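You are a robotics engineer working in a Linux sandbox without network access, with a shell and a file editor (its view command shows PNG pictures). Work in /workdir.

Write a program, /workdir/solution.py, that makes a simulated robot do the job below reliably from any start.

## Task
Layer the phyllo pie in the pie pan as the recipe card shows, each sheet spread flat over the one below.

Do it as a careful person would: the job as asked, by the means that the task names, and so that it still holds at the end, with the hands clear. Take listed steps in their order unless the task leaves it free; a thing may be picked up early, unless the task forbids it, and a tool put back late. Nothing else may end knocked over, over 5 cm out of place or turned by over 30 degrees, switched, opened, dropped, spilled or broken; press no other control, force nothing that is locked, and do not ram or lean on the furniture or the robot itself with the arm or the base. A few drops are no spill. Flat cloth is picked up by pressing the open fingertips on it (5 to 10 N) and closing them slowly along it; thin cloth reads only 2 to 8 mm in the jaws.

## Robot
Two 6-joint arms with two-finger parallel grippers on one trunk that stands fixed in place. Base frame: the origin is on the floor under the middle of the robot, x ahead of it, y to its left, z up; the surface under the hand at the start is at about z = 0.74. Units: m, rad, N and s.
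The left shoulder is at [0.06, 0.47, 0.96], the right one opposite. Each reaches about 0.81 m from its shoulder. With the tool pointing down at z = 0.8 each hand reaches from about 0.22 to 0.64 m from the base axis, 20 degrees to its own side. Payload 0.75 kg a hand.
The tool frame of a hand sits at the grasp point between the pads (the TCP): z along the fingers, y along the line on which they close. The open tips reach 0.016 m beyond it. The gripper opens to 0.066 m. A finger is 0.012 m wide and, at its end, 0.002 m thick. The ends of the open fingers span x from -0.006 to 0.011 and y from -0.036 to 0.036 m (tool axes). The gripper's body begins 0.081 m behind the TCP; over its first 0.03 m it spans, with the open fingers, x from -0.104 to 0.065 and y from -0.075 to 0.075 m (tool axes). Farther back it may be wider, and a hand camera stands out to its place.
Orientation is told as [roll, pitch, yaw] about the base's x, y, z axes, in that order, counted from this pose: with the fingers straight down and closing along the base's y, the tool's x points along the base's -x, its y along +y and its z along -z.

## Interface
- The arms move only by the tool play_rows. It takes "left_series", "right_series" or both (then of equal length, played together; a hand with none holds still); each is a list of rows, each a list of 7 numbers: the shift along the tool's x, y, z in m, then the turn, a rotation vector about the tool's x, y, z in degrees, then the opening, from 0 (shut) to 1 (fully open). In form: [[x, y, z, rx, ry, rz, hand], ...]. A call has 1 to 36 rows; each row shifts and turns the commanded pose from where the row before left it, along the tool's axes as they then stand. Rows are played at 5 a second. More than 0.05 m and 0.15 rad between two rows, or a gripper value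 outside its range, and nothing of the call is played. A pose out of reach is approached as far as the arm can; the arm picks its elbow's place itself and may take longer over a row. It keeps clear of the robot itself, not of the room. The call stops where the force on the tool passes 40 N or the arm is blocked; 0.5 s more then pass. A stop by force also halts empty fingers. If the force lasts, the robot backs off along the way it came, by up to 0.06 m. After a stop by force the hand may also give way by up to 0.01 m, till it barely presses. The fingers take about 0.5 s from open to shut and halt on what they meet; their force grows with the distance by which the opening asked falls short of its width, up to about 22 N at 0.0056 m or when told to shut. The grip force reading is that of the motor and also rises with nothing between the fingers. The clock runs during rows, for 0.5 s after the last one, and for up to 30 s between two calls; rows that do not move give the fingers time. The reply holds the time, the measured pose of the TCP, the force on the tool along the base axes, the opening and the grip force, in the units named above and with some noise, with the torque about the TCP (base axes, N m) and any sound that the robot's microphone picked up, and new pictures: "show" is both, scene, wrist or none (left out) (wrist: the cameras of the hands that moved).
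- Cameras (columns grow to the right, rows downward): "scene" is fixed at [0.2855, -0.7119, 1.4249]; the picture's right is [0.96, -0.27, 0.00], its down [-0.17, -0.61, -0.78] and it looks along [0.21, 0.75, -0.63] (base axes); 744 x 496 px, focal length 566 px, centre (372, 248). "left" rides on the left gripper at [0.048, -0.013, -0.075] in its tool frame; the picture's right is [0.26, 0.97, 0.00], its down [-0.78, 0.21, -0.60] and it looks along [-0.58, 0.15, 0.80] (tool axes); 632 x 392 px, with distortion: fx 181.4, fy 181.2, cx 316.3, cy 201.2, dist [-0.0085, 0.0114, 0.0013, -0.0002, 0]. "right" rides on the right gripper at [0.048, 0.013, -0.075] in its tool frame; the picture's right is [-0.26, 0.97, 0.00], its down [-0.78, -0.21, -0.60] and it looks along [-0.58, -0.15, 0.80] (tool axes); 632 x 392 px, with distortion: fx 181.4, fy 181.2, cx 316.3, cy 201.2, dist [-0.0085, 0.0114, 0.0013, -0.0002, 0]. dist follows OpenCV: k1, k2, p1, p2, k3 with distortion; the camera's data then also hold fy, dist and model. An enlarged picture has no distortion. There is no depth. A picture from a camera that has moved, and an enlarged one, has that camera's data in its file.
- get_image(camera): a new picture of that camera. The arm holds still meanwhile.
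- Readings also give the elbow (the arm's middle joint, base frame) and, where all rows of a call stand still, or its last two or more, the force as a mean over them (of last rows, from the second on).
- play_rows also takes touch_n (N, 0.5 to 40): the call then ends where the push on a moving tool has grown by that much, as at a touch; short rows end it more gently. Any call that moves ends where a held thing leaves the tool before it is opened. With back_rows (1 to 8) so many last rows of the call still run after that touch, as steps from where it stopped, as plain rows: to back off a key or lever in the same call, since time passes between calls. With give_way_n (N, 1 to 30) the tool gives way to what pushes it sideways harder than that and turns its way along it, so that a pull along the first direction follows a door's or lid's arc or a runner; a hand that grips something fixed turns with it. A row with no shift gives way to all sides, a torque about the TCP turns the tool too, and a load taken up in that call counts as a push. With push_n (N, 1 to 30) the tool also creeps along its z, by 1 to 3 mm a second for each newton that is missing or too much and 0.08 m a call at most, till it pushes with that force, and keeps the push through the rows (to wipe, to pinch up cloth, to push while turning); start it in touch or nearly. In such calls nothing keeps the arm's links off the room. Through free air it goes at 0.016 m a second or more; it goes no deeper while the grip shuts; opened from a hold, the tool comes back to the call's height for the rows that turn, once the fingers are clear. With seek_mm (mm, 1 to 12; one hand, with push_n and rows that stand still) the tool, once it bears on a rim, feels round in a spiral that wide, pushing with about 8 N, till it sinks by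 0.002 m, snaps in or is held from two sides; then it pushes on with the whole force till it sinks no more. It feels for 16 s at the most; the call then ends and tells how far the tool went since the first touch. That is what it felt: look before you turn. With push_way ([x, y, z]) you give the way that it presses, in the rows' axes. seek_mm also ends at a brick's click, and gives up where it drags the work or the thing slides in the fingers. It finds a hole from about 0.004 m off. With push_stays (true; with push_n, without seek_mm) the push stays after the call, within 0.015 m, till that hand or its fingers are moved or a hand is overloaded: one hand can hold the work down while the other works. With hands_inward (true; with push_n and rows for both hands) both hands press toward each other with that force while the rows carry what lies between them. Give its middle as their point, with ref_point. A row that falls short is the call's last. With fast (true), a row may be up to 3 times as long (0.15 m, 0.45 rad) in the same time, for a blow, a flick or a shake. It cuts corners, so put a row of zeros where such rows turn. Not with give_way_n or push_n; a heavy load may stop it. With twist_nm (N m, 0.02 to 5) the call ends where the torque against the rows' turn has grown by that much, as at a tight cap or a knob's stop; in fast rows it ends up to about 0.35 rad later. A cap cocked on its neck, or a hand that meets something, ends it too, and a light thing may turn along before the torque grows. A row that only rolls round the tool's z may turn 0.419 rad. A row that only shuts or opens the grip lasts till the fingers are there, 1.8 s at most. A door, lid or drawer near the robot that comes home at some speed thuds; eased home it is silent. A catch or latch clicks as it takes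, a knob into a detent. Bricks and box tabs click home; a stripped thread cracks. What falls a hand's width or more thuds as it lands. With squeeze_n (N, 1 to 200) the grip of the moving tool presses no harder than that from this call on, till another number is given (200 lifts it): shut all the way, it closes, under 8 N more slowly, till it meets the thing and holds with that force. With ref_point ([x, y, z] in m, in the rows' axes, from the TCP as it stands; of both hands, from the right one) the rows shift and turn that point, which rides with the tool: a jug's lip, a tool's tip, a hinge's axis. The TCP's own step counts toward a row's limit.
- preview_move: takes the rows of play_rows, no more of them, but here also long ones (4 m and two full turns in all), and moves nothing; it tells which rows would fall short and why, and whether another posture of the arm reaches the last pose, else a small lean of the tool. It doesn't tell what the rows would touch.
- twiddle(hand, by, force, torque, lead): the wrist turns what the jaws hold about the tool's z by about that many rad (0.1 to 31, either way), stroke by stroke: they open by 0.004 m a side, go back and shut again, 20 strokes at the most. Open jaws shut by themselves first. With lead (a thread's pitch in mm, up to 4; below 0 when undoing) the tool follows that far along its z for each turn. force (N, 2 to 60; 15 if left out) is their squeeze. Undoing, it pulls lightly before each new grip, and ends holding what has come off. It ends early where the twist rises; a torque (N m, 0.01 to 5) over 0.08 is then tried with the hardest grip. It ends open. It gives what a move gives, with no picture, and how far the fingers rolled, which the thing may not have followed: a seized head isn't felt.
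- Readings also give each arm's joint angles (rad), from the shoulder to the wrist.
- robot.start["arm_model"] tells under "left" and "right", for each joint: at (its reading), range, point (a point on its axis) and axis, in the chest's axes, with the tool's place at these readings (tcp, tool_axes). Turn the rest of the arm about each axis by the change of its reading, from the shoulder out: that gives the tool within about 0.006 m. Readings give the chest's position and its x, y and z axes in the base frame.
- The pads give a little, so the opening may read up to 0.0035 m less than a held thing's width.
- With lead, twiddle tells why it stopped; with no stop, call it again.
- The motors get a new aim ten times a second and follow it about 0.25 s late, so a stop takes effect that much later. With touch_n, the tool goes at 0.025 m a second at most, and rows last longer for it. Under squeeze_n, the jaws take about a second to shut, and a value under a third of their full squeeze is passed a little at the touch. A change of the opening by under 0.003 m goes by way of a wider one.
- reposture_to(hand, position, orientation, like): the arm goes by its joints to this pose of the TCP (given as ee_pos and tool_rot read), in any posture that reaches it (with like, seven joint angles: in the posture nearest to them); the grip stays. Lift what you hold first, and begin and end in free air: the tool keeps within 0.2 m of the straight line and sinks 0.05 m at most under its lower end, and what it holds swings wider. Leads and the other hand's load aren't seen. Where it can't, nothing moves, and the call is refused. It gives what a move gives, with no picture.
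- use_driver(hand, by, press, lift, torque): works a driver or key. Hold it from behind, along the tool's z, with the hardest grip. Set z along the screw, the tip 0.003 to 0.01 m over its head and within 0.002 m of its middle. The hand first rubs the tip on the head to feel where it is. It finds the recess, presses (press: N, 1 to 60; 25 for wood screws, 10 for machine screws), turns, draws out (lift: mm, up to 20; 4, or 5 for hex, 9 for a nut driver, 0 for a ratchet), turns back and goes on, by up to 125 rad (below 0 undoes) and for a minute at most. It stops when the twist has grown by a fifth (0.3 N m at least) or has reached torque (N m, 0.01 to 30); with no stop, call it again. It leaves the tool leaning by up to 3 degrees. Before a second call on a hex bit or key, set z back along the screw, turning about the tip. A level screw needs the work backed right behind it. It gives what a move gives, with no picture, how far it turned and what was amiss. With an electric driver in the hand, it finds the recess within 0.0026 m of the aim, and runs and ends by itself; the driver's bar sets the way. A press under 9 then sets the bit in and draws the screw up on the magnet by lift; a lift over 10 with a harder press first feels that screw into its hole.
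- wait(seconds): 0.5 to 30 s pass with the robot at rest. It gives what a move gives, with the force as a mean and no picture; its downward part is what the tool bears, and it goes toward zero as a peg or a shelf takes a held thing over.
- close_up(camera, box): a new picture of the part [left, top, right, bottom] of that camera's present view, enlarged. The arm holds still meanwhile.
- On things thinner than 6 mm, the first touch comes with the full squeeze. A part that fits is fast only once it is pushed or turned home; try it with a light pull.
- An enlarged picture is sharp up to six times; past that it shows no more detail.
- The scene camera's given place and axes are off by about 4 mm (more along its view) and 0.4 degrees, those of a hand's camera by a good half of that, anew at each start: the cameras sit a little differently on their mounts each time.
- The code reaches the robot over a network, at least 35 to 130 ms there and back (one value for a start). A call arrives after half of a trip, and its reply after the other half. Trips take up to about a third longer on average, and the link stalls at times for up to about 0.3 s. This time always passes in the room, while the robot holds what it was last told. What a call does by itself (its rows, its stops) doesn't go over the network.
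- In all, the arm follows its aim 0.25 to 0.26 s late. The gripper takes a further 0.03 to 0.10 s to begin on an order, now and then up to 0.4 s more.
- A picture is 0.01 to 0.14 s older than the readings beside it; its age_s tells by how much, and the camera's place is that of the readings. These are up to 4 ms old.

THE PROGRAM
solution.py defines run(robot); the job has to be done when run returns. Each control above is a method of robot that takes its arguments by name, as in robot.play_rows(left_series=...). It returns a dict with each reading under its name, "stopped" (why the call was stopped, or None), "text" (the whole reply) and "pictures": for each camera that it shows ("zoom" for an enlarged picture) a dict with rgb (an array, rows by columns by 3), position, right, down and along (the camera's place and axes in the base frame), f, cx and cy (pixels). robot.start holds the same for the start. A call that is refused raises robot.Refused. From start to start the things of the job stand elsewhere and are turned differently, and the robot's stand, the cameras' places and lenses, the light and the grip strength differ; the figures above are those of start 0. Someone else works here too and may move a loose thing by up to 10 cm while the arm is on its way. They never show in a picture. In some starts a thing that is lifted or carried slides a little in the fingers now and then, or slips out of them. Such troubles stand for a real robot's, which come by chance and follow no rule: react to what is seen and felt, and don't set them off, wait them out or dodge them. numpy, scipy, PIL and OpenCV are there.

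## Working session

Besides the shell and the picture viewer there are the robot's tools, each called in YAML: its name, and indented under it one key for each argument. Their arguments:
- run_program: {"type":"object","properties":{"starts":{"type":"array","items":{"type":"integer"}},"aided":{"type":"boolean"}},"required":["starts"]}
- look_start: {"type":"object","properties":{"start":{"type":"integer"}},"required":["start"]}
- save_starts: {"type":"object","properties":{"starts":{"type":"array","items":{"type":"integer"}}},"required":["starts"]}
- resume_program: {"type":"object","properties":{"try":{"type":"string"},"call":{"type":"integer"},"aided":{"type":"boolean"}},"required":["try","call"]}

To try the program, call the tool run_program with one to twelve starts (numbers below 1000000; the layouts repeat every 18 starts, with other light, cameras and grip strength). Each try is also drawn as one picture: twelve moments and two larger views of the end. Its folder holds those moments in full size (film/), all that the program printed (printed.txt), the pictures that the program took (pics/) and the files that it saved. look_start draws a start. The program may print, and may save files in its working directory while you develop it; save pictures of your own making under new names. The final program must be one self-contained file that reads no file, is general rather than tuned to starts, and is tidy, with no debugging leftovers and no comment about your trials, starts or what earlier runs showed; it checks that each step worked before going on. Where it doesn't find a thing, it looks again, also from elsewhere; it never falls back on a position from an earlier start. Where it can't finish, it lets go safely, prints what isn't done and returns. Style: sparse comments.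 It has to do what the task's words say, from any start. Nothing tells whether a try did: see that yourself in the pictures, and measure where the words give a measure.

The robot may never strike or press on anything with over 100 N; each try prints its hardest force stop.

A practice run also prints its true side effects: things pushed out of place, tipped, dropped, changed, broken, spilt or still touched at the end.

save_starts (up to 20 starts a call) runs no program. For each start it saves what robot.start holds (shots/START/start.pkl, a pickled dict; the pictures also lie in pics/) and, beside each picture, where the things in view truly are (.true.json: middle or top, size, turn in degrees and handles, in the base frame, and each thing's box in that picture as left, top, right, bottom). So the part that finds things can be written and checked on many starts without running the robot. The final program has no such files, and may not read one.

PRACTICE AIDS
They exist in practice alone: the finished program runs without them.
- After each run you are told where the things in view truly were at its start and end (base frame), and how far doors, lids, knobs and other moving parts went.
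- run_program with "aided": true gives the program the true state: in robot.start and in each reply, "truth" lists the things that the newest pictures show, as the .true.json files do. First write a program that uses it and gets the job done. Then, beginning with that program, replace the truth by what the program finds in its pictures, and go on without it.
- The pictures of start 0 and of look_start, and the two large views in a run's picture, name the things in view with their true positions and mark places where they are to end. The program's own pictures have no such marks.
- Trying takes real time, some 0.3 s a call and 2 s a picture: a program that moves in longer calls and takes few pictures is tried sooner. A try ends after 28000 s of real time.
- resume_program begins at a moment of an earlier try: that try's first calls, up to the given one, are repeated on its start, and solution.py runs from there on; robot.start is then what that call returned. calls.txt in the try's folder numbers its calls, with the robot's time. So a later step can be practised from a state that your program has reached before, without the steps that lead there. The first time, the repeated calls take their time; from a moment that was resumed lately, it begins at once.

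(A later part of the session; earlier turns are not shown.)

```bash
cd /workdir; cat src/b_see.py
```

```text
# ---------------------------------------------------------------- seeing

# The fingers' silhouettes in the left camera, in focal lengths from the picture's centre.
SHUT_FINGERS = [[(-1.2, 1.2), (-.68, .35), (-.6, 0), (-.47, -.16), (-.3, -.13), (.03, -.23), (.52, .05), (.8, .08),
                 (.93, .38), (1.2, 1.2)]]
OPEN_FINGERS = [[(-1.8, -.38), (-1.1, -.27), (-.31, -.3), (-.3, -.22), (-.95, 1.2), (-1.8, 1.2)],
                [(.29, -.04), (.33, -.14), (1., .2), (1.4, .25), (1.8, .5), (1.8, 1.2), (.5, 1.2)]]


def sample(image, uv):
    uv = np.float32(uv - 0.5)
    flat = uv.reshape(-1, uv.shape[-2], 2)
    return cv2.remap(image, flat, None, cv2.INTER_LINEAR).reshape(uv.shape[:-1] + image.shape[2:])


def ramp(value, low, high):
    return np.clip((value - low) / (high - low), 0, 1)


def hues(rgb):
    """Brightness, redness and yellowness of colours given relative to the table's."""
    r, g, b = np.moveaxis(rgb + 0.04, -1, 0)
    return g - 0.04, np.log(r / g), np.log(g / b)


def gold(rgb):
    return 1.4 * rgb[..., 1] - rgb[..., 2]


def likeness(kind, rgb):
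    light, red, yellow = hues(rgb)
    if kind == 'sheet':
        return ramp(light, 1.1, 1.3) * ramp(yellow, 0.03, 0.08) * ramp(yellow, 0.38, 0.28)
    if kind == 'board':
        return ramp(red, 0.12, 0.24) * ramp(yellow, 0.6, 0.45)
    if kind == 'mat':
        return ramp(red + yellow, -0.2, -0.45)
    if kind == 'butter':
        return ramp(yellow, 0.13, 0.25) * ramp(red, 0.35, 0.25) * ramp(light, 0.3, 0.5)
    return ramp(light, 1.1, 1.45) * ramp(yellow, 0.13, 0.07)


class View:
    """A picture, with a correction (turn about the TCP, then shift) of its camera's given place."""

    def __init__(self, picture, arm):
        self.picture, self.arm = picture, arm
        self.rgb = cv2.GaussianBlur(np.asarray(picture['rgb'], np.float32), (0, 0), 0.6)
        self.position = np.array(picture['position'], float)
        self.axes = np.array([picture[k] for k in ('right', 'down', 'along')], float)
        self.focal = np.array([picture['f'], picture.get('fy', picture['f'])])
        self.centre = np.array([picture['cx'], picture['cy']])
        self.pivot, self.tool = arm.reading()
        self.guess = np.r_[self.tool @ turn_of(arm.twist), 0, 0, 0]
        self.fix, self.doubt = self.guess + np.r_[0, 0, 0, arm.shift], np.repeat([0.04, 0.004], 3)
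        free = np.ones(self.rgb.shape[:2], np.uint8)
        for finger in (SHUT_FINGERS if arm.width < 0.01 else OPEN_FINGERS):
            cv2.fillPoly(free, [np.int32(np.array(finger) * (SIDE[arm.side], 1) * self.focal + self.centre)], 0)
        self.supports = None
        self.free = cv2.erode(free, np.ones((7, 7)), borderValue=0).astype(np.float32)
        if arm.white is None:
            rgb, seen = self.look_at(place((0.48, 0, 0), square(0.45, 0.01)[27:63], TABLE), 1.)
            arm.white = np.median(rgb[seen], 0)

    def eye(self, fix=None):
        fix = self.fix if fix is None else fix
        T = turn(fix[:3])
        return self.pivot + fix[3:] + T @ (self.position - self.pivot), self.axes @ T.T

    def project(self, points, fix=None):
        position, axes = self.eye(fix)
        d = (points - position) @ axes.T
        xy = d[..., :2] / np.maximum(d[..., 2:], 0.3 * norm(d, axis=-1, keepdims=True))
        k1, k2, p1, p2, k3 = self.picture.get('dist', (0,) * 5)
        x, y, r = xy[..., 0], xy[..., 1], dot(xy, xy)
        s = 1 + r * (k1 + r * (k2 + r * k3))
        bent = np.stack([x * s + 2 * p1 * x * y + p2 * (r + 2 * x * x),
                         y * s + p1 * (r + 2 * y * y) + 2 * p2 * x * y], -1)
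        return bent * self.focal + self.centre

    def colours(self, uv, white=None):
        return sample(self.rgb, uv) / (self.arm.white if white is None else white), sample(self.free, uv) > 0.99

    def look_at(self, points, white=None):
        """Colours at these points and whether they are in sight."""
        return self.colours(self.project(points), white)

    def correct_arm(self):
        self.arm.twist, self.arm.shift = turn(self.tool.T @ self.fix[:3]), self.fix[3:].copy()


class Shape:
    """A flat rectangular thing at pose (x, y, yaw), lying on another shape or on the table."""

    def __init__(self, kind, pose, on=None):
        self.kind, self.on, self.pose = kind, on, np.array(pose, float)
        self.size, self.thickness = np.array(SIZES[kind][:2]), SIZES[kind][2]
        self.guess, self.doubt = self.pose.copy(), np.array([0.05, 0.05, 0.3])

    def outline(self, spacing=0.005):
        points, normals = [], []
        margin = {'pan': 0.025, 'board': 0.012, 'mat': 0.012}.get(self.kind, 0.004)
        for axis in (0, 1):
            half = self.size[1 - axis] / 2 - margin
            along = np.linspace(-half, half, max(int(2 * half / spacing), 10))
            for normal in (np.eye(2)[axis], -np.eye(2)[axis]):
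                points.append(normal * self.size / 2 + np.outer(along, np.eye(2)[1 - axis]))
                normals.append(np.tile(normal, (len(along), 1)))
        return np.vstack(points), np.vstack(normals)

    def underside(self, P):
        """Heights of the thing's underside at these points."""
        flat = np.zeros(P.shape[:-1])
        if self.on is None:
            return flat + (BOARD_TOP - self.thickness if self.kind == 'board' else TABLE)
        if self.on.kind == 'pan':
            return flat + PAN_FLOOR + 0.002
        top, beyond = self.on.underside(P) + self.on.thickness, self.on.beyond
        if self.kind == 'sheet':
            return np.maximum(top - 13 * beyond(P).max(-1).clip(0) ** 2, TABLE)
        middle = beyond(place(self.pose, (0, 0)))
        corners = beyond(place(self.pose, self.size / 2 * [(1, 1), (1, -1), (-1, 1), (-1, -1)]))
        if corners.min(0).max() > -0.002:
            return flat + TABLE
        edge, tipped = middle.argmax(), ramp(middle.max(), -0.002, 0.004)
        return top - tipped * self.on.thickness * beyond(P)[..., edge] / max(corners[:, edge].max(), 0.01)

    def beyond(self, P):
        return abs(local(self.pose, P)[..., :2]) - self.size / 2

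    def rim(self, eye):
        """Points of the outline as seen from eye, in the thing's own frame, and their outward normals."""
        points, normals = self.outline()
        P = place(self.pose, points)
        side_shows = dot(place((0, 0, self.pose[2]), normals), eye - P) > 0
        return np.c_[points, self.underside(P) + self.thickness * ~(side_shows & (self.kind in SOLID_COLOURED))], normals


SOLID_COLOURED, FILLINGS = ('board', 'mat', 'butter'), ('butter', 'feta')


def wall_shows(P, outward, eye):
    return dot(outward, eye - P) < 0.2 * (eye[2] - RIM)


def edge_strength(kind, rgb):
    """How much each place along outward colour profiles looks like that thing's edge."""
    light, red, yellow = hues(rgb)
    if kind == 'pan':
        return 5 * gaussian_filter1d(light, 1.5, order=1) * ramp(gaussian_filter1d(light, 1.5), 1.1, 0.9)
    light = light / (light.mean(-1, keepdims=True) + 0.1)
    tint = {'board': red, 'mat': -(red + yellow) / 2, 'butter': gold(rgb) / 2}.get(kind, light)
    return -5 * gaussian_filter1d(tint, 2., order=1)


def match(view, shape, covers, reach):
    """Finds the shape's edges within reach pixels of where they are expected."""
    eye = view.eye()[0]
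    points, normals = shape.rim(eye)
    P, normals = place(shape.pose, points), place((0, 0, shape.pose[2]), normals)
    uv = view.project(P)
    along = view.project(P + 1e-3 * np.cross(UP, normals)) - uv
    across = unit(along[:, ::-1] * (1, -1) + 1e-9)
    across *= np.sign(dot(across, view.project(P + 1e-3 * normals) - uv))[:, None]
    offsets = np.arange(-reach - 2, reach + 2.1, 0.5)
    rgb, seen = view.colours(uv[:, None] + offsets[:, None] * across[:, None])
    seen = minimum_filter1d(seen, 7)
    shown = seen[:, len(offsets) // 2] & (norm(along, axis=1) > 0.1) & (unit(eye - P)[:, 2] > 0.35)
    if shape.kind == 'pan':
        dough = likeness('sheet', rgb[:, len(offsets) // 2 - 4:len(offsets) // 2 + 1]).mean(1)
        shown &= wall_shows(P, normals, eye) & (dough < 0.4)
    if shape.kind == 'sheet':
        shown &= points[:, 1] > -SHEET[1] / 2 + 1e-3
    for cover in covers:
        through = P + (eye - P) * ((cover.underside(P) - P[:, 2]) / (eye[2] - P[:, 2]))[:, None]
        shown &= cover.beyond(through).max(-1) > 0.003
    strength = edge_strength(shape.kind, rgb) * seen
    best = 4 + (strength * np.exp(-0.5 * (offsets / (1.5 * reach)) ** 2))[:, 4:-4].argmax(1)
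    low, peak, high = (strength[np.arange(len(best)), best + i] for i in (-1, 0, 1))
    found = shown & (peak > 0.05) & (peak >= np.maximum(low, high))
    offset = offsets[best] + 0.25 * (high - low) / np.maximum(2 * peak - low - high, 1e-6)
    tolerance = np.maximum(2, 0.002 * view.focal[0] / norm(P - eye, axis=1))
    return points[found], across[found], (dot(uv, across) + offset)[found], tolerance[found], shown.sum()


def fit(views, shapes, reaches):
    """Adjusts cameras and shapes until the outlines lie on the pictures' edges; notes each shape's support."""
    parts = views + shapes
    guess, doubt = (np.concatenate([getattr(part, k) for part in parts]) for k in ('guess', 'doubt'))
    x = (np.concatenate([v.fix for v in views] + [s.pose for s in shapes]) - guess) / doubt

    def unpack(x):
        fixes, poses = np.split(guess + x * doubt, [6 * len(views)])
        return fixes.reshape(-1, 6), poses.reshape(-1, 3)

    def misses(x):
        fixes, poses = unpack(x)
        return [dot(views[i].project(place(poses[j], points), fixes[i]), across) - target
                for i, j, points, across, target, *_ in matches]

    for reach in reaches:
        matches = [(i, j, *match(view, shape, [s for s in shapes if s.on is shape],
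                                 reach if view.supports is None else min(reach, 4)))
                   for i, view in enumerate(views) for j, shape in enumerate(shapes)
                   if view is views[-1] or shape.kind not in FILLINGS]
        for scale in np.maximum(0.7, reach * np.array([0.5, 0.25, 0.12])):
            weight = 0.3 / np.sqrt(1 + (np.concatenate(misses(x)) / scale) ** 2)
            x = least_squares(lambda y: np.r_[weight * np.concatenate(misses(y)), y], x, max_nfev=2).x
        for view, fix in zip(views, unpack(x)[0]):
            view.fix = fix
        for shape, pose in zip(shapes, unpack(x)[1]):
            shape.pose = pose
    hits, shown = np.zeros((2, len(views), len(shapes)))
    for (i, j, *_, tolerance, count), miss in zip(matches, misses(x)):
        hits[i, j], shown[i, j] = (abs(miss) < tolerance).sum(), count
    for view, supports in zip(views, hits / (shown + 5)):
        view.supports = supports
    for shape, support in zip(shapes, hits.sum(0) / (shown.sum(0) + 5)):
        shape.support = support


def square(half, cell):
    steps = np.arange(-half, half, cell) + cell / 2
    return np.stack(np.meshgrid(steps, steps, indexing='ij'), -1)


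def mean_over(image, size, cell):
    return cv2.blur(np.float32(image), tuple(int(s / cell / 2) * 2 + 1 for s in size[::-1]),
                    borderType=cv2.BORDER_REPLICATE)


def patch_score(views, kind, P, cell):
    """How well a rectangle around each point has the thing's colour while its surroundings do not."""
    size, scores = np.array(SIZES[kind][:2]), []
    outer = size + size[1] / 3
    share = size.prod() / outer.prod()
    for view in views:
        rgb, seen = view.look_at(P)
        mask, sure = likeness(kind, rgb) * seen, 1.
        if kind == 'board':
            mask, sure = np.maximum(mask, likeness('sheet', rgb)), ramp(mean_over(mask, size, cell), -0.02, 0.03)
        mask = np.where(seen, mask, 0.4)
        inside = mean_over(mask, size, cell)
        scores.append(sure * (inside - 0.7 * (mean_over(mask, outer, cell) - share * inside) / (1 - share)))
    return np.max(scores, 0)


def outline_score(views, kind, P, cell, on_dough=False):
    """How well all four edges of the thing show around each point."""
    sights, size, total = [(view.eye()[0], *view.look_at(P)) for view in views], SIZES[kind], 1.
    for axis, sign in product((0, 1), (1, -1)):
        edges, weights = 0.03, 0.1
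        for eye, rgb, seen in sights:
            light, red, yellow = hues(rgb)
            seen = minimum_filter1d(seen, 5, axis)
            if kind == 'pan':
                inside = np.roll(light, 2 * sign, axis)
                edge = ramp(light / (inside + 0.01), 1.05, 1.25) * ramp(inside, 1., 0.8) * (abs(red + yellow) < 0.25)
                edge = maximum_filter1d(edge, 3, axis)
                seen &= wall_shows(P, sign * unit(P.take(1, axis) - P.take(0, axis))[0], eye)
                seen &= np.roll(likeness('sheet', rgb), sign, axis) < 0.5
            else:
                tint = gold(rgb) if kind == 'butter' else np.where(yellow < 0.2, np.log(light + 0.05), -3)
                if on_dough:
                    tint = np.log(rgb[..., 2] + 0.05) * (-1.5 if kind == 'butter' else 2.5)
                edge = sum(share * ramp(np.roll(tint, k * sign, axis) - np.roll(tint, -k * sign, axis), 0.05, 0.35)
                           for k, share in ((3, 0.7), (1, 0.3)))
            edges, weights = edges + edge * seen, weights + seen
        line = mean_over(edges / weights, np.roll((cell, 0.8 * size[1 - axis]), axis), cell)
        total = total * np.roll(line, -sign * round(size[axis] / 2 / cell), axis).clip(0.02)
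    return total ** 0.25


def search(score_of, views, kind, z, centre, distance, cell, yaws, avoid=()):
    """Places within that distance of centre where a thing of this kind seems to lie, as (score, pose), best first."""
    found, (length, width, _) = [], SIZES[kind]
    grid = square(distance + length / 2 + 0.015, cell)
    for yaw in yaws:
        P = place((*centre[:2], yaw), grid, z)
        score = score_of(views, kind, P, cell)
        score[(P[..., 0] < 0.22) | (P[..., 0] > 0.76) | (norm(grid, axis=-1) > distance)] = 0
        for shape in avoid:
            score[shape.beyond(P).max(-1) < 0.3 * width] = 0
        peaks = np.argwhere((score == maximum_filter(score, 9)) & (score > 0.25))
        found += [(float(score[i, j]), np.r_[P[i, j, :2], yaw]) for i, j in peaks]
    best = []
    for score, pose in sorted(found, key=lambda f: -f[0]):
        if all(norm(pose[:2] - other[:2]) > 0.9 * width for _, other in best):
            best.append((score, pose))
    return best


def fan(middle, half, step):
    return middle + rad(np.arange(-half, half + 1, step))


def find_room(views, before=None):
    """Board, mat and pan, with the cameras' places corrected on them; None if one is not seen.

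    The pan is first sought where it stood before, as dough may hide much of it."""
    found = [search(patch_score, views, 'board', BOARD_TOP, (0.48, -0.22), 0.3, 0.006, fan(0, 36, 6)),
             search(patch_score, views, 'mat', TABLE, (0.48, 0.3), 0.3, 0.006, fan(0, 42, 6))]
    if not all(found):
        return None
    board, mat = (Shape(kind, best[0][1]) for kind, best in zip(('board', 'mat'), found))
    fit(views, [board, mat], (25, 14, 8, 4))
    tries = [((0.48, 0.05, 0), 0.27, 21, 0.42)]
    if before:
        tries.insert(0, (carried(before[2].pose, before[0].pose, board.pose), 0.02, 3, 0.28))
    for centre, distance, turned, enough in tries:
        pans = search(outline_score, views, 'pan', RIM, centre, distance, 0.003, fan(centre[2], turned, 3), [board, mat])
        if pans and pans[0][0] > enough:
            break
    else:
        return None
    shapes = [board, mat, Shape('pan', pans[0][1])]
    for shape, old in zip(shapes, before or ()):
        if norm((shape.pose - old.pose)[:2]) < 0.03:
            shape.guess[:2], shape.doubt[:2] = old.pose[:2], 0.005
    fit(views, shapes, (4, 4, 3))
    if min(shape.support for shape in shapes) > 0.3 and min(view.supports.max() for view in views) > 0.6:
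        return shapes


def coverage(views, kind, P):
    """How much each of these points looks like that kind of thing; nan where no camera sees it."""
    sights = [view.look_at(P) for view in views]
    count = sum(seen.astype(float) for _, seen in sights)
    return sum(likeness(kind, rgb) * seen for rgb, seen in sights) / np.where(count, count, np.nan)


def find_top_sheet(views, board):
    """The uppermost sheet of the shingled pile, which is the leftmost."""
    grid = square(0.16, 0.002)[50:110]
    covered = np.nan_to_num(coverage(views[-1:], 'sheet', place(board.pose, grid, BOARD_TOP))).mean(0) > 0.5
    if covered.sum() * 0.002 < 0.7 * SHEET[1]:
        return None
    middle = place(board.pose, (-0.019, grid[0, covered, 1].max() - SHEET[1] / 2))
    return Shape('sheet', (*middle[:2], board.pose[2]), board)


def filling_near(view, kind, centre, distance):
    """The (score, pose) of a filling of this kind within that distance of centre."""
    found = search(outline_score, [view], kind, TABLE + 0.013, centre, distance, 0.0015,
                   fan(0, 42 if kind == 'butter' else 87, 6))
    return found[0] if found and found[0][0] > 0.45 else None


def find_fillings(view, kind, mat, avoid):
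    """Fillings of this kind on the mat or the table, surest first."""
    rough = search(patch_score, [view], kind, TABLE + 0.013, (0.48, 0.3), 0.38, 0.004, rad((0, 45, 90, 135)), avoid)
    found = filter(None, (filling_near(view, kind, pose, 0.025) for _, pose in rough[:8]))
    fillings = []
    for _, pose in sorted(found, key=lambda f: -f[0]):
        if all(norm(pose[:2] - other.pose[:2]) > 0.03 for other in fillings):
            fillings.append(Shape(kind, pose, mat))
    return fillings


def fillings_in_pan(views, kind, pan, level):
    """Places in the pan's frame of the fillings of this kind that lie open on the dough."""
    found = search(partial(outline_score, on_dough=True), views, kind, level + 0.01, pan.pose, 0.14, 0.002,
                   fan(0, 40 if kind == 'butter' else 85, 10))
    return [local(pan.pose, pose)[:2] for score, pose in found if score > 0.68 and within(pan.pose, PAN, pose, -0.03)]


def filled(views, pan, level):
    """The share of a sheet's place in the pan that is bright with dough."""
    sights = [view.look_at(place(pan.pose, square(0.1, 0.005)[:, 6:34], level)) for view in views]
    seen = np.any([seen for _, seen in sights], 0)
    return np.any([seen & (rgb[..., 1] > 1.1) for rgb, seen in sights], 0).sum() / max(seen.sum(), 1)
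```

```bash
cd /workdir; cat dev/hook.py; cat dev/mk.sh; cat dev/lg.sh; cat dev/lay.py; cat dev/ds.py; ls; ls runs 2>/dev/null | tail -50
```

```text
import traceback
def near(T,x):
    c=[t for t in things(T,{'mat':'filling board','board':'dough board'}.get(x.kind,x.kind)) if 'centre' in t]
    return min(c,key=lambda t:norm(np.array(t['centre'][:2])-x.pose[:2])) if c else None
def terr(x,T):
    t=near(T,x)
    if t is None: return '?'
    b=tsheet(t) if x.kind=='sheet' else tpose(t,off=np.pi/2); a=x.pose
    return '%d,%d,%.0f'%(round((a[0]-b[0])*1e3),round((a[1]-b[1])*1e3),np.degrees(wrap(a[2]-b[2],np.pi/2)))
def hook(cls,name):
    def deco(f):
        old=getattr(cls,name); setattr(cls,name,lambda s,*a,**k:f(s,lambda:old(s,*a,**k),*a,**k))
    return deco
STATE=dict(n=0,step='',known={},pre=None)
def tag(s,t): STATE['n']+=1; s.robot.tag='%02d%s'%(STATE['n'],t)
def alltruth(s):
    T={}
    for x in s.robot.recent[-2:]:
        for t in x: T[t['name'],tuple(np.round(t.get('centre',0),2).ravel())]=t
    return list(T.values())
@hook(Cook,'survey')
def _(s,go,*a,**k):
    tag(s,'survey'); fail=None
    try: r=go()
    except Trouble as e: fail=e
    T=alltruth(s)
    if s.outlooks['left']!=OUTLOOKS[0]: log('  OUTLOOK',OUTLOOKS.index(s.outlooks['left']))
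    if STATE['n']==1: log('room pan',terr(s.pan,T),'board',terr(s.board,T),'mat',terr(s.mat,T))
    for k in('pan','dough board','filling board'):
        for t in things(T,k)[:1]:
            if k in STATE['known'] and norm(STATE['known'][k]-t['centre'])>0.004: log('  MOVED',k,(t['centre']-STATE['known'][k]).round(3))
            STATE['known'][k]=np.array(t['centre'])
    if STATE['pre'] and things(T,'pan'):
        kind,pre=STATE['pre']; STATE['pre']=None
        new=[t for t in things(T,kind) if 'centre' in t]
        if new and kind=='sheet':
            t=max(new,key=lambda t:min([norm(np.array(t['own_corners'])-k) for k in pre]+[9])); log(STATE['msg'],'=>',showk(t,tpan(T)),'f%.2f'%filled(s.views,s.pan,s.level))
        elif new:
            t=min(new,key=lambda t:norm(t['centre']-pre)); log(STATE['msg'],'=> PUT',((local(tpan(T),np.array(t['centre']))-0.744*UP)*1e3).round().astype(int),'tilt',t['tilt'])
    STATE['T']=T
    if fail: raise fail
    return r
@hook(Cook,'close_look')
def _(s,go,view,th,*a):
    r=go(); T=s.robot.recent[-1]
    (log if not r or view.supports[0]<(0.4 if th[0].kind=='pan' else 0.6) else lambda *a:builtins.print(*a,file=_calls))('   look',th[0].kind[0],'OK' if r else 'BAD','sup %.2f'%view.supports[0],'err',terr(th[0],T),'pan',terr(s.pan,STATE['T']),'tw',np.degrees(view.tool.T@view.fix[:3]).round(1),'sh',(view.fix[3:]*1e3).round().astype(int)); tag(s,'close'); return r
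@hook(Cook,'scoop')
def _(s,go,sheet):
    tag(s,'close'); T=STATE['T']; t=near(T,sheet); r=go()
    STATE['msg']='sheet '+(pinfo(r,sheet.pose[2]) if r else 'MISSED')
    if not r: log(STATE['msg'])
    if r and t: STATE['pre']=('sheet',[np.array(x['own_corners']) for x in things(T,'sheet') if x is not t])
    return r
@hook(Cook,'pick')
def _(s,go,item,others,offset):
    tag(s,'close'); t=near(STATE['T'],item); r=go()
    STATE['msg']='%s t%s '%(item.kind,t and t['tilt'])+('c%.0f pitch %.0f w %.1f'%(r.cost,np.degrees(np.arcsin(-r.take[1][2,2])),s.arms['left'].width*1e3) if r else 'MISSED w %.1f'%(s.arms['left'].width*1e3))
    if not r: log(STATE['msg'])
    STATE['pre']=r and (item.kind,s.slot(offset)); STATE['yaw']=r and np.arctan2(r.put[1][1,1],r.put[1][0,1])+np.pi/2 or 0
    return r
_drags=open('drag.pkl','wb')
@hook(Cook,'drag')
def _(s,go,plan):
    arm=s.arms[plan.side]; other='left' if plan.side=='right' else 'right'; tag(s,'drag'); rec=[]; pre=STATE['pre']
    def snap():
        T=things(s.robot.get_image(camera=other).get('truth',[]),'sheet'); p,R=arm.pose()
        K=max([np.array(t['own_corners']) for t in T],key=lambda K:min([norm(K-k) for k in pre[1]]+[9])) if T and pre else None
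        rec.append(dict(tip=p+TIP*R[:,2],R=R,w=arm.width,K=K))
    def mv(*a,**k):
        r=Arm.move(arm,*a,**k)
        if SNAP: snap()
        else: rec.append(dict(w=arm.width))
        return r
    if SNAP: snap()
    arm.move=mv
    try: r=go()
    finally: del arm.move
    W=[x['w']*1e3 for x in rec if x['w']<0.01]; STATE['msg']+=' w%.1f-%.1f'%(W[0],W[-1])
    pickle.dump(dict(plan=tuple(plan),rec=rec,pan=s.pan.pose,board=s.board.pose,level=s.level,T=STATE['T']),_drags); _drags.flush()
    return r
SNAP=True
_run=run
def run(robot):
    robot=Tap(robot); builtins_print=print
    globals()['print']=lambda *a:(log(*a),builtins.print(*a))
    try: _run(robot)
    except Exception: log(traceback.format_exc()[-700:])
    log('end t',round(robot.last['clock']))
#!/bin/bash
cd /workdir; cat src/a_core.py src/b_see.py src/c_plan.py src/d_main.py > final.py
if [ "$1" = final ]; then cp final.py solution.py; else cat final.py dev/aid.py dev/dbg.py dev/hook.py $@ > solution.py; fi
python -m py_compile solution.py && (python -m pyflakes final.py 2>/dev/null; true)
#!/bin/bash
for d in $(ls -d /workdir/runs/$1_start* | sort -t t -k4 -V); do echo "== $(basename $d)"; grep -v "${2:-^zzz}" $d/log.txt | cut -c1-${3:-150}; done
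exec(open('/workdir/dev/off.py').read())
import glob
def trace(run):
    D=data(run); pan=None; known=[]; out=[]; lastn=0
    for d in D:
        T=d['truth']
        if things(T,'pan'): pan=tpan(T)
        if pan is None: continue
        for t in things(T,'sheet'):
            if 'own_corners' not in t: continue
            K=local(pan,np.array(t['own_corners']))-0.744*UP; z=t['centre'][2]-0.744
            if abs(K.mean(0)[1])>0.06 or z>0.024: continue
            if 'drag' in d['tag'] or not known or 'survey' in d['tag']:
                dd=K[3]-K[0]+K[2]-K[1]; pose=np.r_[K.mean(0)[:2]*1e3,np.degrees(np.arctan2(dd[1],dd[0]))]
                lvl=0 if z<0.0035 else 1 if z<0.0105 else 2
                if 'drag' in d['tag'] and lvl>=len(known): continue
                if lvl>=len(known): known.append(pose); out.append('%s L%d %s'%(d['tag'],lvl,pose.round().astype(int)))
                elif norm((pose-known[lvl])*[1,1,2])>7: known[lvl]=pose; out.append('%s(%d) moved L%d %s'%(d['tag'],d['n'],lvl,pose.round().astype(int)))
    return out
for run in [r.split('/')[-1] for a in sys.argv[1:] for r in sorted(glob.glob('/workdir/runs/'+a+'*'))]:
    print(run[-7:],' | '.join(trace(run)))
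import pickle,cv2,numpy as np,glob
def data(run):
    f=open(glob.glob(f'/workdir/runs/{run}*/data.pkl')[0] if not run.endswith('pkl') else run,'rb'); out=[]
    while True:
        try: d=pickle.load(f)
        except EOFError: break
        d['pic']['rgb']=cv2.imdecode(d['pic']['rgb'],1); out.append(d)
    return out
def sheet(ims,cols,W=460,out='/tmp/m.png'):
    ims=[cv2.resize(i,(W,int(W*i.shape[0]/i.shape[1])),interpolation=cv2.INTER_AREA) for i in ims]; H=max(i.shape[0] for i in ims)
    ims=[np.pad(i,((0,H-i.shape[0]),(0,0),(0,0))) for i in ims]+[np.zeros((H,W,3),np.uint8)]*(-len(ims)%cols)
    cv2.imwrite(out,np.vstack([np.hstack(ims[i:i+cols]) for i in range(0,len(ims),cols)])[...,::-1])
def lab(im,t): im=im.copy(); cv2.putText(im,t,(4,im.shape[0]-8),0,0.7,(0,255,0),2); return im
if __name__=='__main__':
    import sys,re
    ims=[lab(d['pic']['rgb'],'%s %s %s'%(r[-2:],d['tag'],d['cam'][0])) for r in sys.argv[3:] for d in data(r) if re.search(sys.argv[2],d['tag']+' '+d['cam'])]
    print(len(ims)); sheet(ims,int(sys.argv[1]),1840//int(sys.argv[1]))
MUJOCO_LOG.TXT
__pycache__
dev
final.py
pics
runs
shots
solution.py
src
start0
tab.py
019_start5
020_start18
020_start23
020_start28
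020_start31
022_start36
022_start41
022_start46
022_start49
023_start36
024_start37
024_start38
024_start39
024_start41
024_start42
024_start43
024_start44
024_start45
024_start47
024_start48
024_start49
024_start58
025_start36
025_start37
025_start38
025_start39
025_start40
025_start41
025_start42
025_start43
025_start44
025_start45
025_start47
025_start48
026_start48
027_start48
028_start48
029_start48
030_start39
030_start41
030_start42
030_start43
030_start44
030_start46
030_start48
030_start49
030_start50
030_start51
030_start52
030_start53
```

```bash
cd /workdir; dev/lg.sh 030 'look' 170; python dev/lay.py 030; ls runs/030_start52
```

```text
== 030_start39
room pan 10,-2,-2 board ? mat ?
sheet r+1 c  8 s-10,40 g-2,40 e-18,40 w1.6-1.6 => open 1.00 short -7 mid 18,8 yaw 8 z [ 1  0 24 21] f1.00
butter t0 c-2 pitch 70 w 33.5 => PUT [-55   0   5] tilt 0
butter t0 c2 pitch 45 w 32.5 => PUT [40 11  5] tilt 0
sheet r+1 c  7 s-18,40 g-10,40 e-26,35 w1.6-1.6 => open 1.00 short 0 mid -11,-350 yaw 15 z [19 19 26 26] f1.00
feta t0 c-2 pitch 70 w 41.6 => PUT [-76  -8  16] tilt 2
feta t0 c7 pitch 45 w 43.2 => PUT [41 10 16] tilt 0
sheet r+1 c  8 s-18,40 g-10,40 e-26,35 w2.0-2.0 => open 1.00 short -5 mid 22,1 yaw -3 z [40  0  0 15] f1.00
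The pie is layered.
end t 266
== 030_start41
room pan 9,-6,-2 board ? mat ?
sheet r+1 c 70 s-90,51 g46,73 e6,40 w1.7-1.7 => open 1.00 short -1 mid 17,9 yaw 0 z [3 0 4 0] f1.00
butter t0 c-2 pitch 70 w 33.0 => PUT [-51  -3   5] tilt 0
butter t0 c0 pitch 52 w 33.0 => PUT [42  9  5] tilt 0
sheet r+1 c 70 s-82,58 g38,73 e-2,35 w1.7-1.7 => open 1.00 short -5 mid -2,-10 yaw -11 z [ 3  0 26  1] f1.00
feta t0 c-2 pitch 70 w 39.9 => PUT [-56   4  16] tilt 0
feta t0 c-0 pitch 52 w 40.6 => PUT [50 18 16] tilt 0
sheet r+1 c 72 s-82,58 g38,73 e-2,30 w1.6-1.6 => open 0.99 short -6 mid 16,10 yaw 1 z [6 1 2 0] f1.00
The pie is layered.
end t 267
== 030_start42
room pan -5,1,1 board ? mat ?
sheet r+1 c 26 s14,35 g22,30 e62,58 w1.9-1.8 => open 1.00 short 0 mid -11,-8 yaw 1 z [1 0 0 0] f1.00
butter t0 c-3 pitch 90 w 33.0 => PUT [-49   2   5] tilt 0
butter t0 c-3 pitch 90 w 33.1 => PUT [52  2  5] tilt 0
sheet l+1 c 19 s-66,45 g-66,40 e-42,45 w1.7-1.7 => open 1.00 short -3 mid 3,12 yaw 4 z [3 1 0 2] f1.00
feta t0 MISSED w 66.0
  OUTLOOK 1
  OUTLOOK 1
feta t0 c-3 pitch 90 w 39.9 => PUT [-80   1  16] tilt 1
  OUTLOOK 1
feta t0 c-3 pitch 80 w 40.5 => PUT [50 -2 16] tilt 0
sheet l+1 c 13 s-50,40 g-66,35 e-42,45 w1.6-1.6 => open 1.00 short -7 mid -2,12 yaw 3 z [13  1  0  0] f1.00
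The pie is layered.
end t 282
== 030_start43
room pan -3,-2,-1 board ? mat ?
sheet r+1 c 27 s-58,51 g-10,40 e-10,65 w1.7-1.8 => open 1.00 short -14 mid -12,10 yaw 0 z [42  1  0  1] f1.00
butter t0 MISSED w 65.6
  OUTLOOK 1
  OUTLOOK 1
butter t0 c-3 pitch 90 w 32.6 => PUT [-47   6   5] tilt 0
  OUTLOOK 1
butter t0 c-3 pitch 80 w 32.1 => PUT [47  3  5] tilt 0
sheet r+1 c 26 s-58,45 g-10,40 e-10,65 w1.3-1.3 => open 1.00 short -6 mid 0,12 yaw 2 z [33  5  0  0] f1.00
feta t0 c-3 pitch 90 w 41.1 => PUT [-50   6  16] tilt 0
feta t9 c16 pitch 59 w 37.7 => PUT [42  3 16] tilt 0
sheet r+1 c 21 s-2,51 g-2,45 e-2,58 w1.6-1.6 => open 1.00 short -5 mid -3,7 yaw 6 z [38  1  4  1] f1.00
The pie is layered.
end t 312
== 030_start44
room pan 8,2,1 board ? mat ?
sheet r+1 c  5 s-10,40 g-10,40 e-10,40 w1.6-1.6 => open 1.00 short 0 mid -11,-7 yaw -2 z [1 0 0 0] f1.00
  OUTLOOK 1
butter t12 c-2 pitch 69 w 33.0 => PUT [-56   4   5] tilt 0
butter t0 c1 pitch 45 w 32.9 => PUT [48 12  5] tilt 0
sheet r+1 c  4 s-18,35 g-10,35 e-10,35 w1.6-1.6 => open 1.00 short -1 mid -2,1 yaw 4 z [4 1 0 0] f1.00
feta t0 c2 pitch 45 w 38.2 => PUT [51  5 16] tilt 0
feta t0 c14 pitch 60 w 38.8 => PUT [-43 -19  16] tilt 1
sheet r+1 c  4 s-18,35 g-10,35 e-10,35 w1.8-1.8 => open 0.99 short -10 mid -9,0 yaw -1 z [1 1 0 0] f1.00
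The pie is layered.
end t 272
== 030_start46
room pan -3,3,0 board ? mat ?
sheet l-1 c  6 s-10,40 g6,30 e22,40 w1.0-0.9 => open 1.00 short 0 mid -9,0 yaw 5 z [0 0 0 0] f1.00
butter t0 MISSED w 66.3
  OUTLOOK 1
  OUTLOOK 1
butter t0 c-3 pitch 90 w 32.1 => PUT [-52   3   5] tilt 0
  OUTLOOK 1
butter t0 c-2 pitch 70 w 32.6 => PUT [47  4  5] tilt 0
sheet l-1 c  5 s-10,35 g-2,30 e14,35 w1.7-1.7 => open 1.00 short -4 mid -6,6 yaw 8 z [6 1 0 6] f1.00
   MSG 127 31close stopped in row 6 (left hand): the held thing left the tool; the commanded pose is now the measured one stopped in row 6 (left hand): the held thing lef
feta t7 MISSED w 29.0
  OUTLOOK 1
  OUTLOOK 1
feta t7 c-3 pitch 86 w 40.1 => PUT [-47   3  16] tilt 0
  OUTLOOK 1
feta t7 c-2 pitch 70 w 38.9 => PUT [51  2 16] tilt 0
sheet l+1 c  8 s-58,40 g-58,35 e-50,40 w1.6-1.6 => open 0.99 short -11 mid -8,2 yaw -1 z [1 0 1 1] f1.00
The pie is layered.
end t 330
== 030_start48
room pan -3,1,-1 board ? mat ?
sheet l-1 c 31 s6,51 g-34,51 e-18,73 w1.9-1.9 => open 1.00 short -10 mid 5,12 yaw 11 z [23  0  5 28] f1.00
butter t0 c-3 pitch 90 w 32.8 => PUT [-51  -1   5] tilt 0
butter t0 c-3 pitch 90 w 32.5 => PUT [53  2  5] tilt 0
sheet l+1 c 12 s-74,58 g-74,45 e-58,35 w1.7-1.7 => open 1.00 short -2 mid -1,2 yaw -2 z [25  6  0  2] f1.00
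feta t7 c-3 pitch 87 w 40.0 => PUT [-51  -1  16] tilt 0
feta t0 c-3 pitch 90 w 37.4 => PUT [48 12 16] tilt 1
sheet l+1 c  6 s-66,40 g-82,30 e-66,30 w1.7-1.6 => open 1.00 short -7 mid 8,14 yaw 4 z [23  3  1 11] f1.00
The pie is layered.
end t 283
== 030_start49
room pan 1,0,0 board ? mat ?
sheet l-1 c 18 s-18,58 g-18,40 e-34,51 w1.7-1.7 => open 1.00 short -6 mid 20,0 yaw 8 z [ 9  0 24  1] f1.00
   MSG 45 11close stopped in row 5 (left hand): the held thing left the tool; the commanded pose is now the measured one stopped in row 5 (left hand): the held thing left
butter t14 MISSED w 22.9
  OUTLOOK 1
  OUTLOOK 1
butter t0 c-3 pitch 90 w 32.5 => PUT [39  0  5] tilt 0
  OUTLOOK 1
butter t15 c-3 pitch 81 w 33.4 => PUT [-53   3   5] tilt 0
sheet l+1 c 15 s-58,51 g-58,58 e-74,40 w1.5-1.5 => open 1.00 short -5 mid -7,-13 yaw -11 z [ 8 13 22  3] f1.00
feta t0 c-3 pitch 90 w 42.4 => PUT [-61  10  16] tilt 1
feta t0 c-3 pitch 90 w 40.2 => PUT [49 -2 16] tilt 0
sheet l+1 c 13 s-66,45 g-74,45 e-90,35 w1.3-1.3 => open 1.00 short -6 mid -7,-10 yaw -10 z [ 7 14 22  3] f1.00
The pie is layered.
end t 310
== 030_start50
room pan -1,4,-0 board ? mat ?
sheet l-1 c  7 s-2,45 g-10,40 e-10,40 w1.7-1.7 => open 1.00 short -3 mid 0,-3 yaw 9 z [ 0 15  0  0] f1.00
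butter t0 c-3 pitch 90 w 32.8 => PUT [-47   8   5] tilt 0
butter t0 c-2 pitch 70 w 32.3 => PUT [49  5  5] tilt 0
sheet l+1 c  8 s-74,40 g-66,40 e-66,35 w1.6-1.6 => open 1.00 short -2 mid -11,-4 yaw -2 z [0 0 0 1] f1.00
feta t6 c-3 pitch 88 w 40.9 => PUT [-41   7  16] tilt 0
   MSG 128 31close stopped in row 6 (left hand): the held thing left the tool; the commanded pose is now the measured one stopped in row 6 (left hand): the held thing lef
feta t12 MISSED w 28.4
  OUTLOOK 1
  OUTLOOK 1
feta t11 c19 pitch 45 w 40.7 => PUT [46 10 16] tilt 0
sheet l+1 c  8 s-58,45 g-66,40 e-66,35 w1.7-1.7 => open 1.00 short -7 mid -8,-2 yaw -1 z [4 2 1 1] f1.00
The pie is layered.
end t 282
== 030_start51
room pan -2,10,-0 board ? mat ?
sheet l+1 c 47 s-90,51 g-90,40 e-106,40 w1.6-1.6 => open 1.00 short -1 mid -7,-6 yaw -6 z [7 0 1 0] f1.00
butter t19 c-3 pitch 87 w 32.6 => PUT [53  4  5] tilt 0
butter t0 c-3 pitch 90 w 32.7 => PUT [-52   1   5] tilt 0
sheet r+1 c 60 s-74,58 g62,65 e14,35 w1.5-1.5 => open 1.00 short -9 mid 33,32 yaw 19 z [ 4  2 13 -4] f1.00
feta t0 c-3 pitch 90 w 38.5 => PUT [48  4 16] tilt 0
feta t0 c-3 pitch 90 w 39.3 => PUT [-53  -1  16] tilt 0
sheet r+1 c 58 s-74,51 g14,51 e6,35 w1.5-1.5 => open 1.00 short -9 mid 27,27 yaw 21 z [30  1 18  3] f0.99
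The pie is layered.
end t 267
== 030_start52
room pan -29,-6,-3 board ? mat ?
sheet l+1 c 13 s-58,51 g-66,51 e-58,40 w2.0-2.0 => open 1.00 short -8 mid -27,-7 yaw 2 z [25 20  0  0] f1.00
butter t0 MISSED w 65.6
  OUTLOOK 1
  OUTLOOK 2
butter t0 c52 pitch 80 w 32.8 => PUT [-53  -9   5] tilt 0
  OUTLOOK 2
butter t0 c-2 pitch 70 w 32.6 => PUT [59 -1  5] tilt 0
sheet MISSED
  OUTLOOK 2
  OUTLOOK 2
sheet l+1 c 11 s-50,45 g-74,45 e-66,35 w0.7-0.6 => open 1.00 short -12 mid -35,-38 yaw -17 z [ 7 53  8 10] f0.99
  OUTLOOK 2
feta t11 c-3 pitch 90 w 41.5 => PUT [-84 -39  16] tilt 1
  OUTLOOK 2
feta t8 c-2 pitch 69 w 40.4 => PUT [51 -8 16] tilt 0
sheet MISSED
  OUTLOOK 1
sheet MISSED
  OUTLOOK 2
sheet MISSED
  OUTLOOK 3
sheet MISSED
sheet l+1 c 16 s-58,45 g-74,45 e-66,30 w1.4-1.4 => open 1.00 short -6 mid -24,8 yaw 6 z [26 27 16  0] f1.00
The pie is layered.
end t 472
== 030_start53
room pan -4,-7,-2 board ? mat ?
sheet r+1 c  7 s-34,51 g-26,45 e-26,45 w1.6-1.6 => open 1.00 short -1 mid 7,5 yaw 4 z [15  0  0  0] f1.00
butter t0 c-2 pitch 70 w 32.6 => PUT [-54  -3   5] tilt 0
butter t11 c-1 pitch 60 w 33.1 => PUT [42  8  5] tilt 0
sheet r+1 c  9 s-42,45 g-34,40 e-34,51 w1.7-1.7 => open 1.00 short -2 mid 4,3 yaw 1 z [12  1  0  1] f1.00
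feta t7 c-2 pitch 69 w 42.1 => PUT [-53   5  16] tilt 0
feta t7 c-1 pitch 60 w 39.3 => PUT [45  1 16] tilt 0
sheet r+1 c  8 s-42,45 g-34,40 e-34,45 w1.6-1.6 => open 1.00 short -6 mid 1,0 yaw 2 z [16  1  1  1] f1.00
The pie is layered.
end t 274
start39 07survey L0 [18  8  8] | 23survey L1 [8 5 4] | 28survey(118) moved L1 [-19  -4   2] | 32survey(135) moved L1 [-16  -1  -5] | 39survey L2 [22  1 -3]
start41 07survey L0 [17  9  0] | 23survey L1 [ -2 -10 -11] | 39survey L2 [16 10  1]
start42 07survey L0 [-11  -8   1] | 23survey L1 [ 3 12  4] | 32survey(130) moved L1 [-28  11   1] | 43survey L2 [-2 12  3]
start43 07survey L0 [-12  10   0] | 27survey L1 [ 0 12  2] | 43survey L2 [-3  7  6]
start44 07survey L0 [-11  -7  -2] | 23survey L1 [-2  1  4] | 32survey(143) moved L1 [  0 -10  17] | 39survey L2 [-9  0 -1]
start46 07survey L0 [-9  0  5] | 27survey L1 [-6  6  8] | 47survey L2 [-8  2 -1]
start48 07survey L0 [ 5 12 11] | 23survey L1 [-1  2 -2] | 32survey(141) moved L1 [0 8 4] | 39survey L2 [ 8 14  4]
start49 07survey L0 [20  0  8] | 27survey L1 [ -7 -13 -11] | 32survey(139) moved L1 [-19  -2  -4] | 43survey L2 [ -7 -10 -10]
start50 07survey L0 [ 0 -3  9] | 23survey L1 [-11  -4  -2] | 43survey L2 [-8 -2 -1]
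start51 07survey L0 [-7 -6 -6] | 23survey L2 [33 32 19] | 23survey L2 [33 32 19] | 38drag(158) moved L2 [30 26 22]
start52 07survey L0 [-27  -7   2] | 32survey L2 [-35 -38 -17] | 32survey L2 [-35 -38 -17] | 66drag(317) moved L2 [-23   8   8]
start53 07survey L0 [7 5 4] | 12survey(52) moved L0 [10  1  7] | 23survey L1 [4 3 1] | 39survey L2 [1 0 2]
calls.txt
data.pkl
drag.pkl
film
film.png
log.txt
pics
printed.txt
rows.txt
solution.py
```

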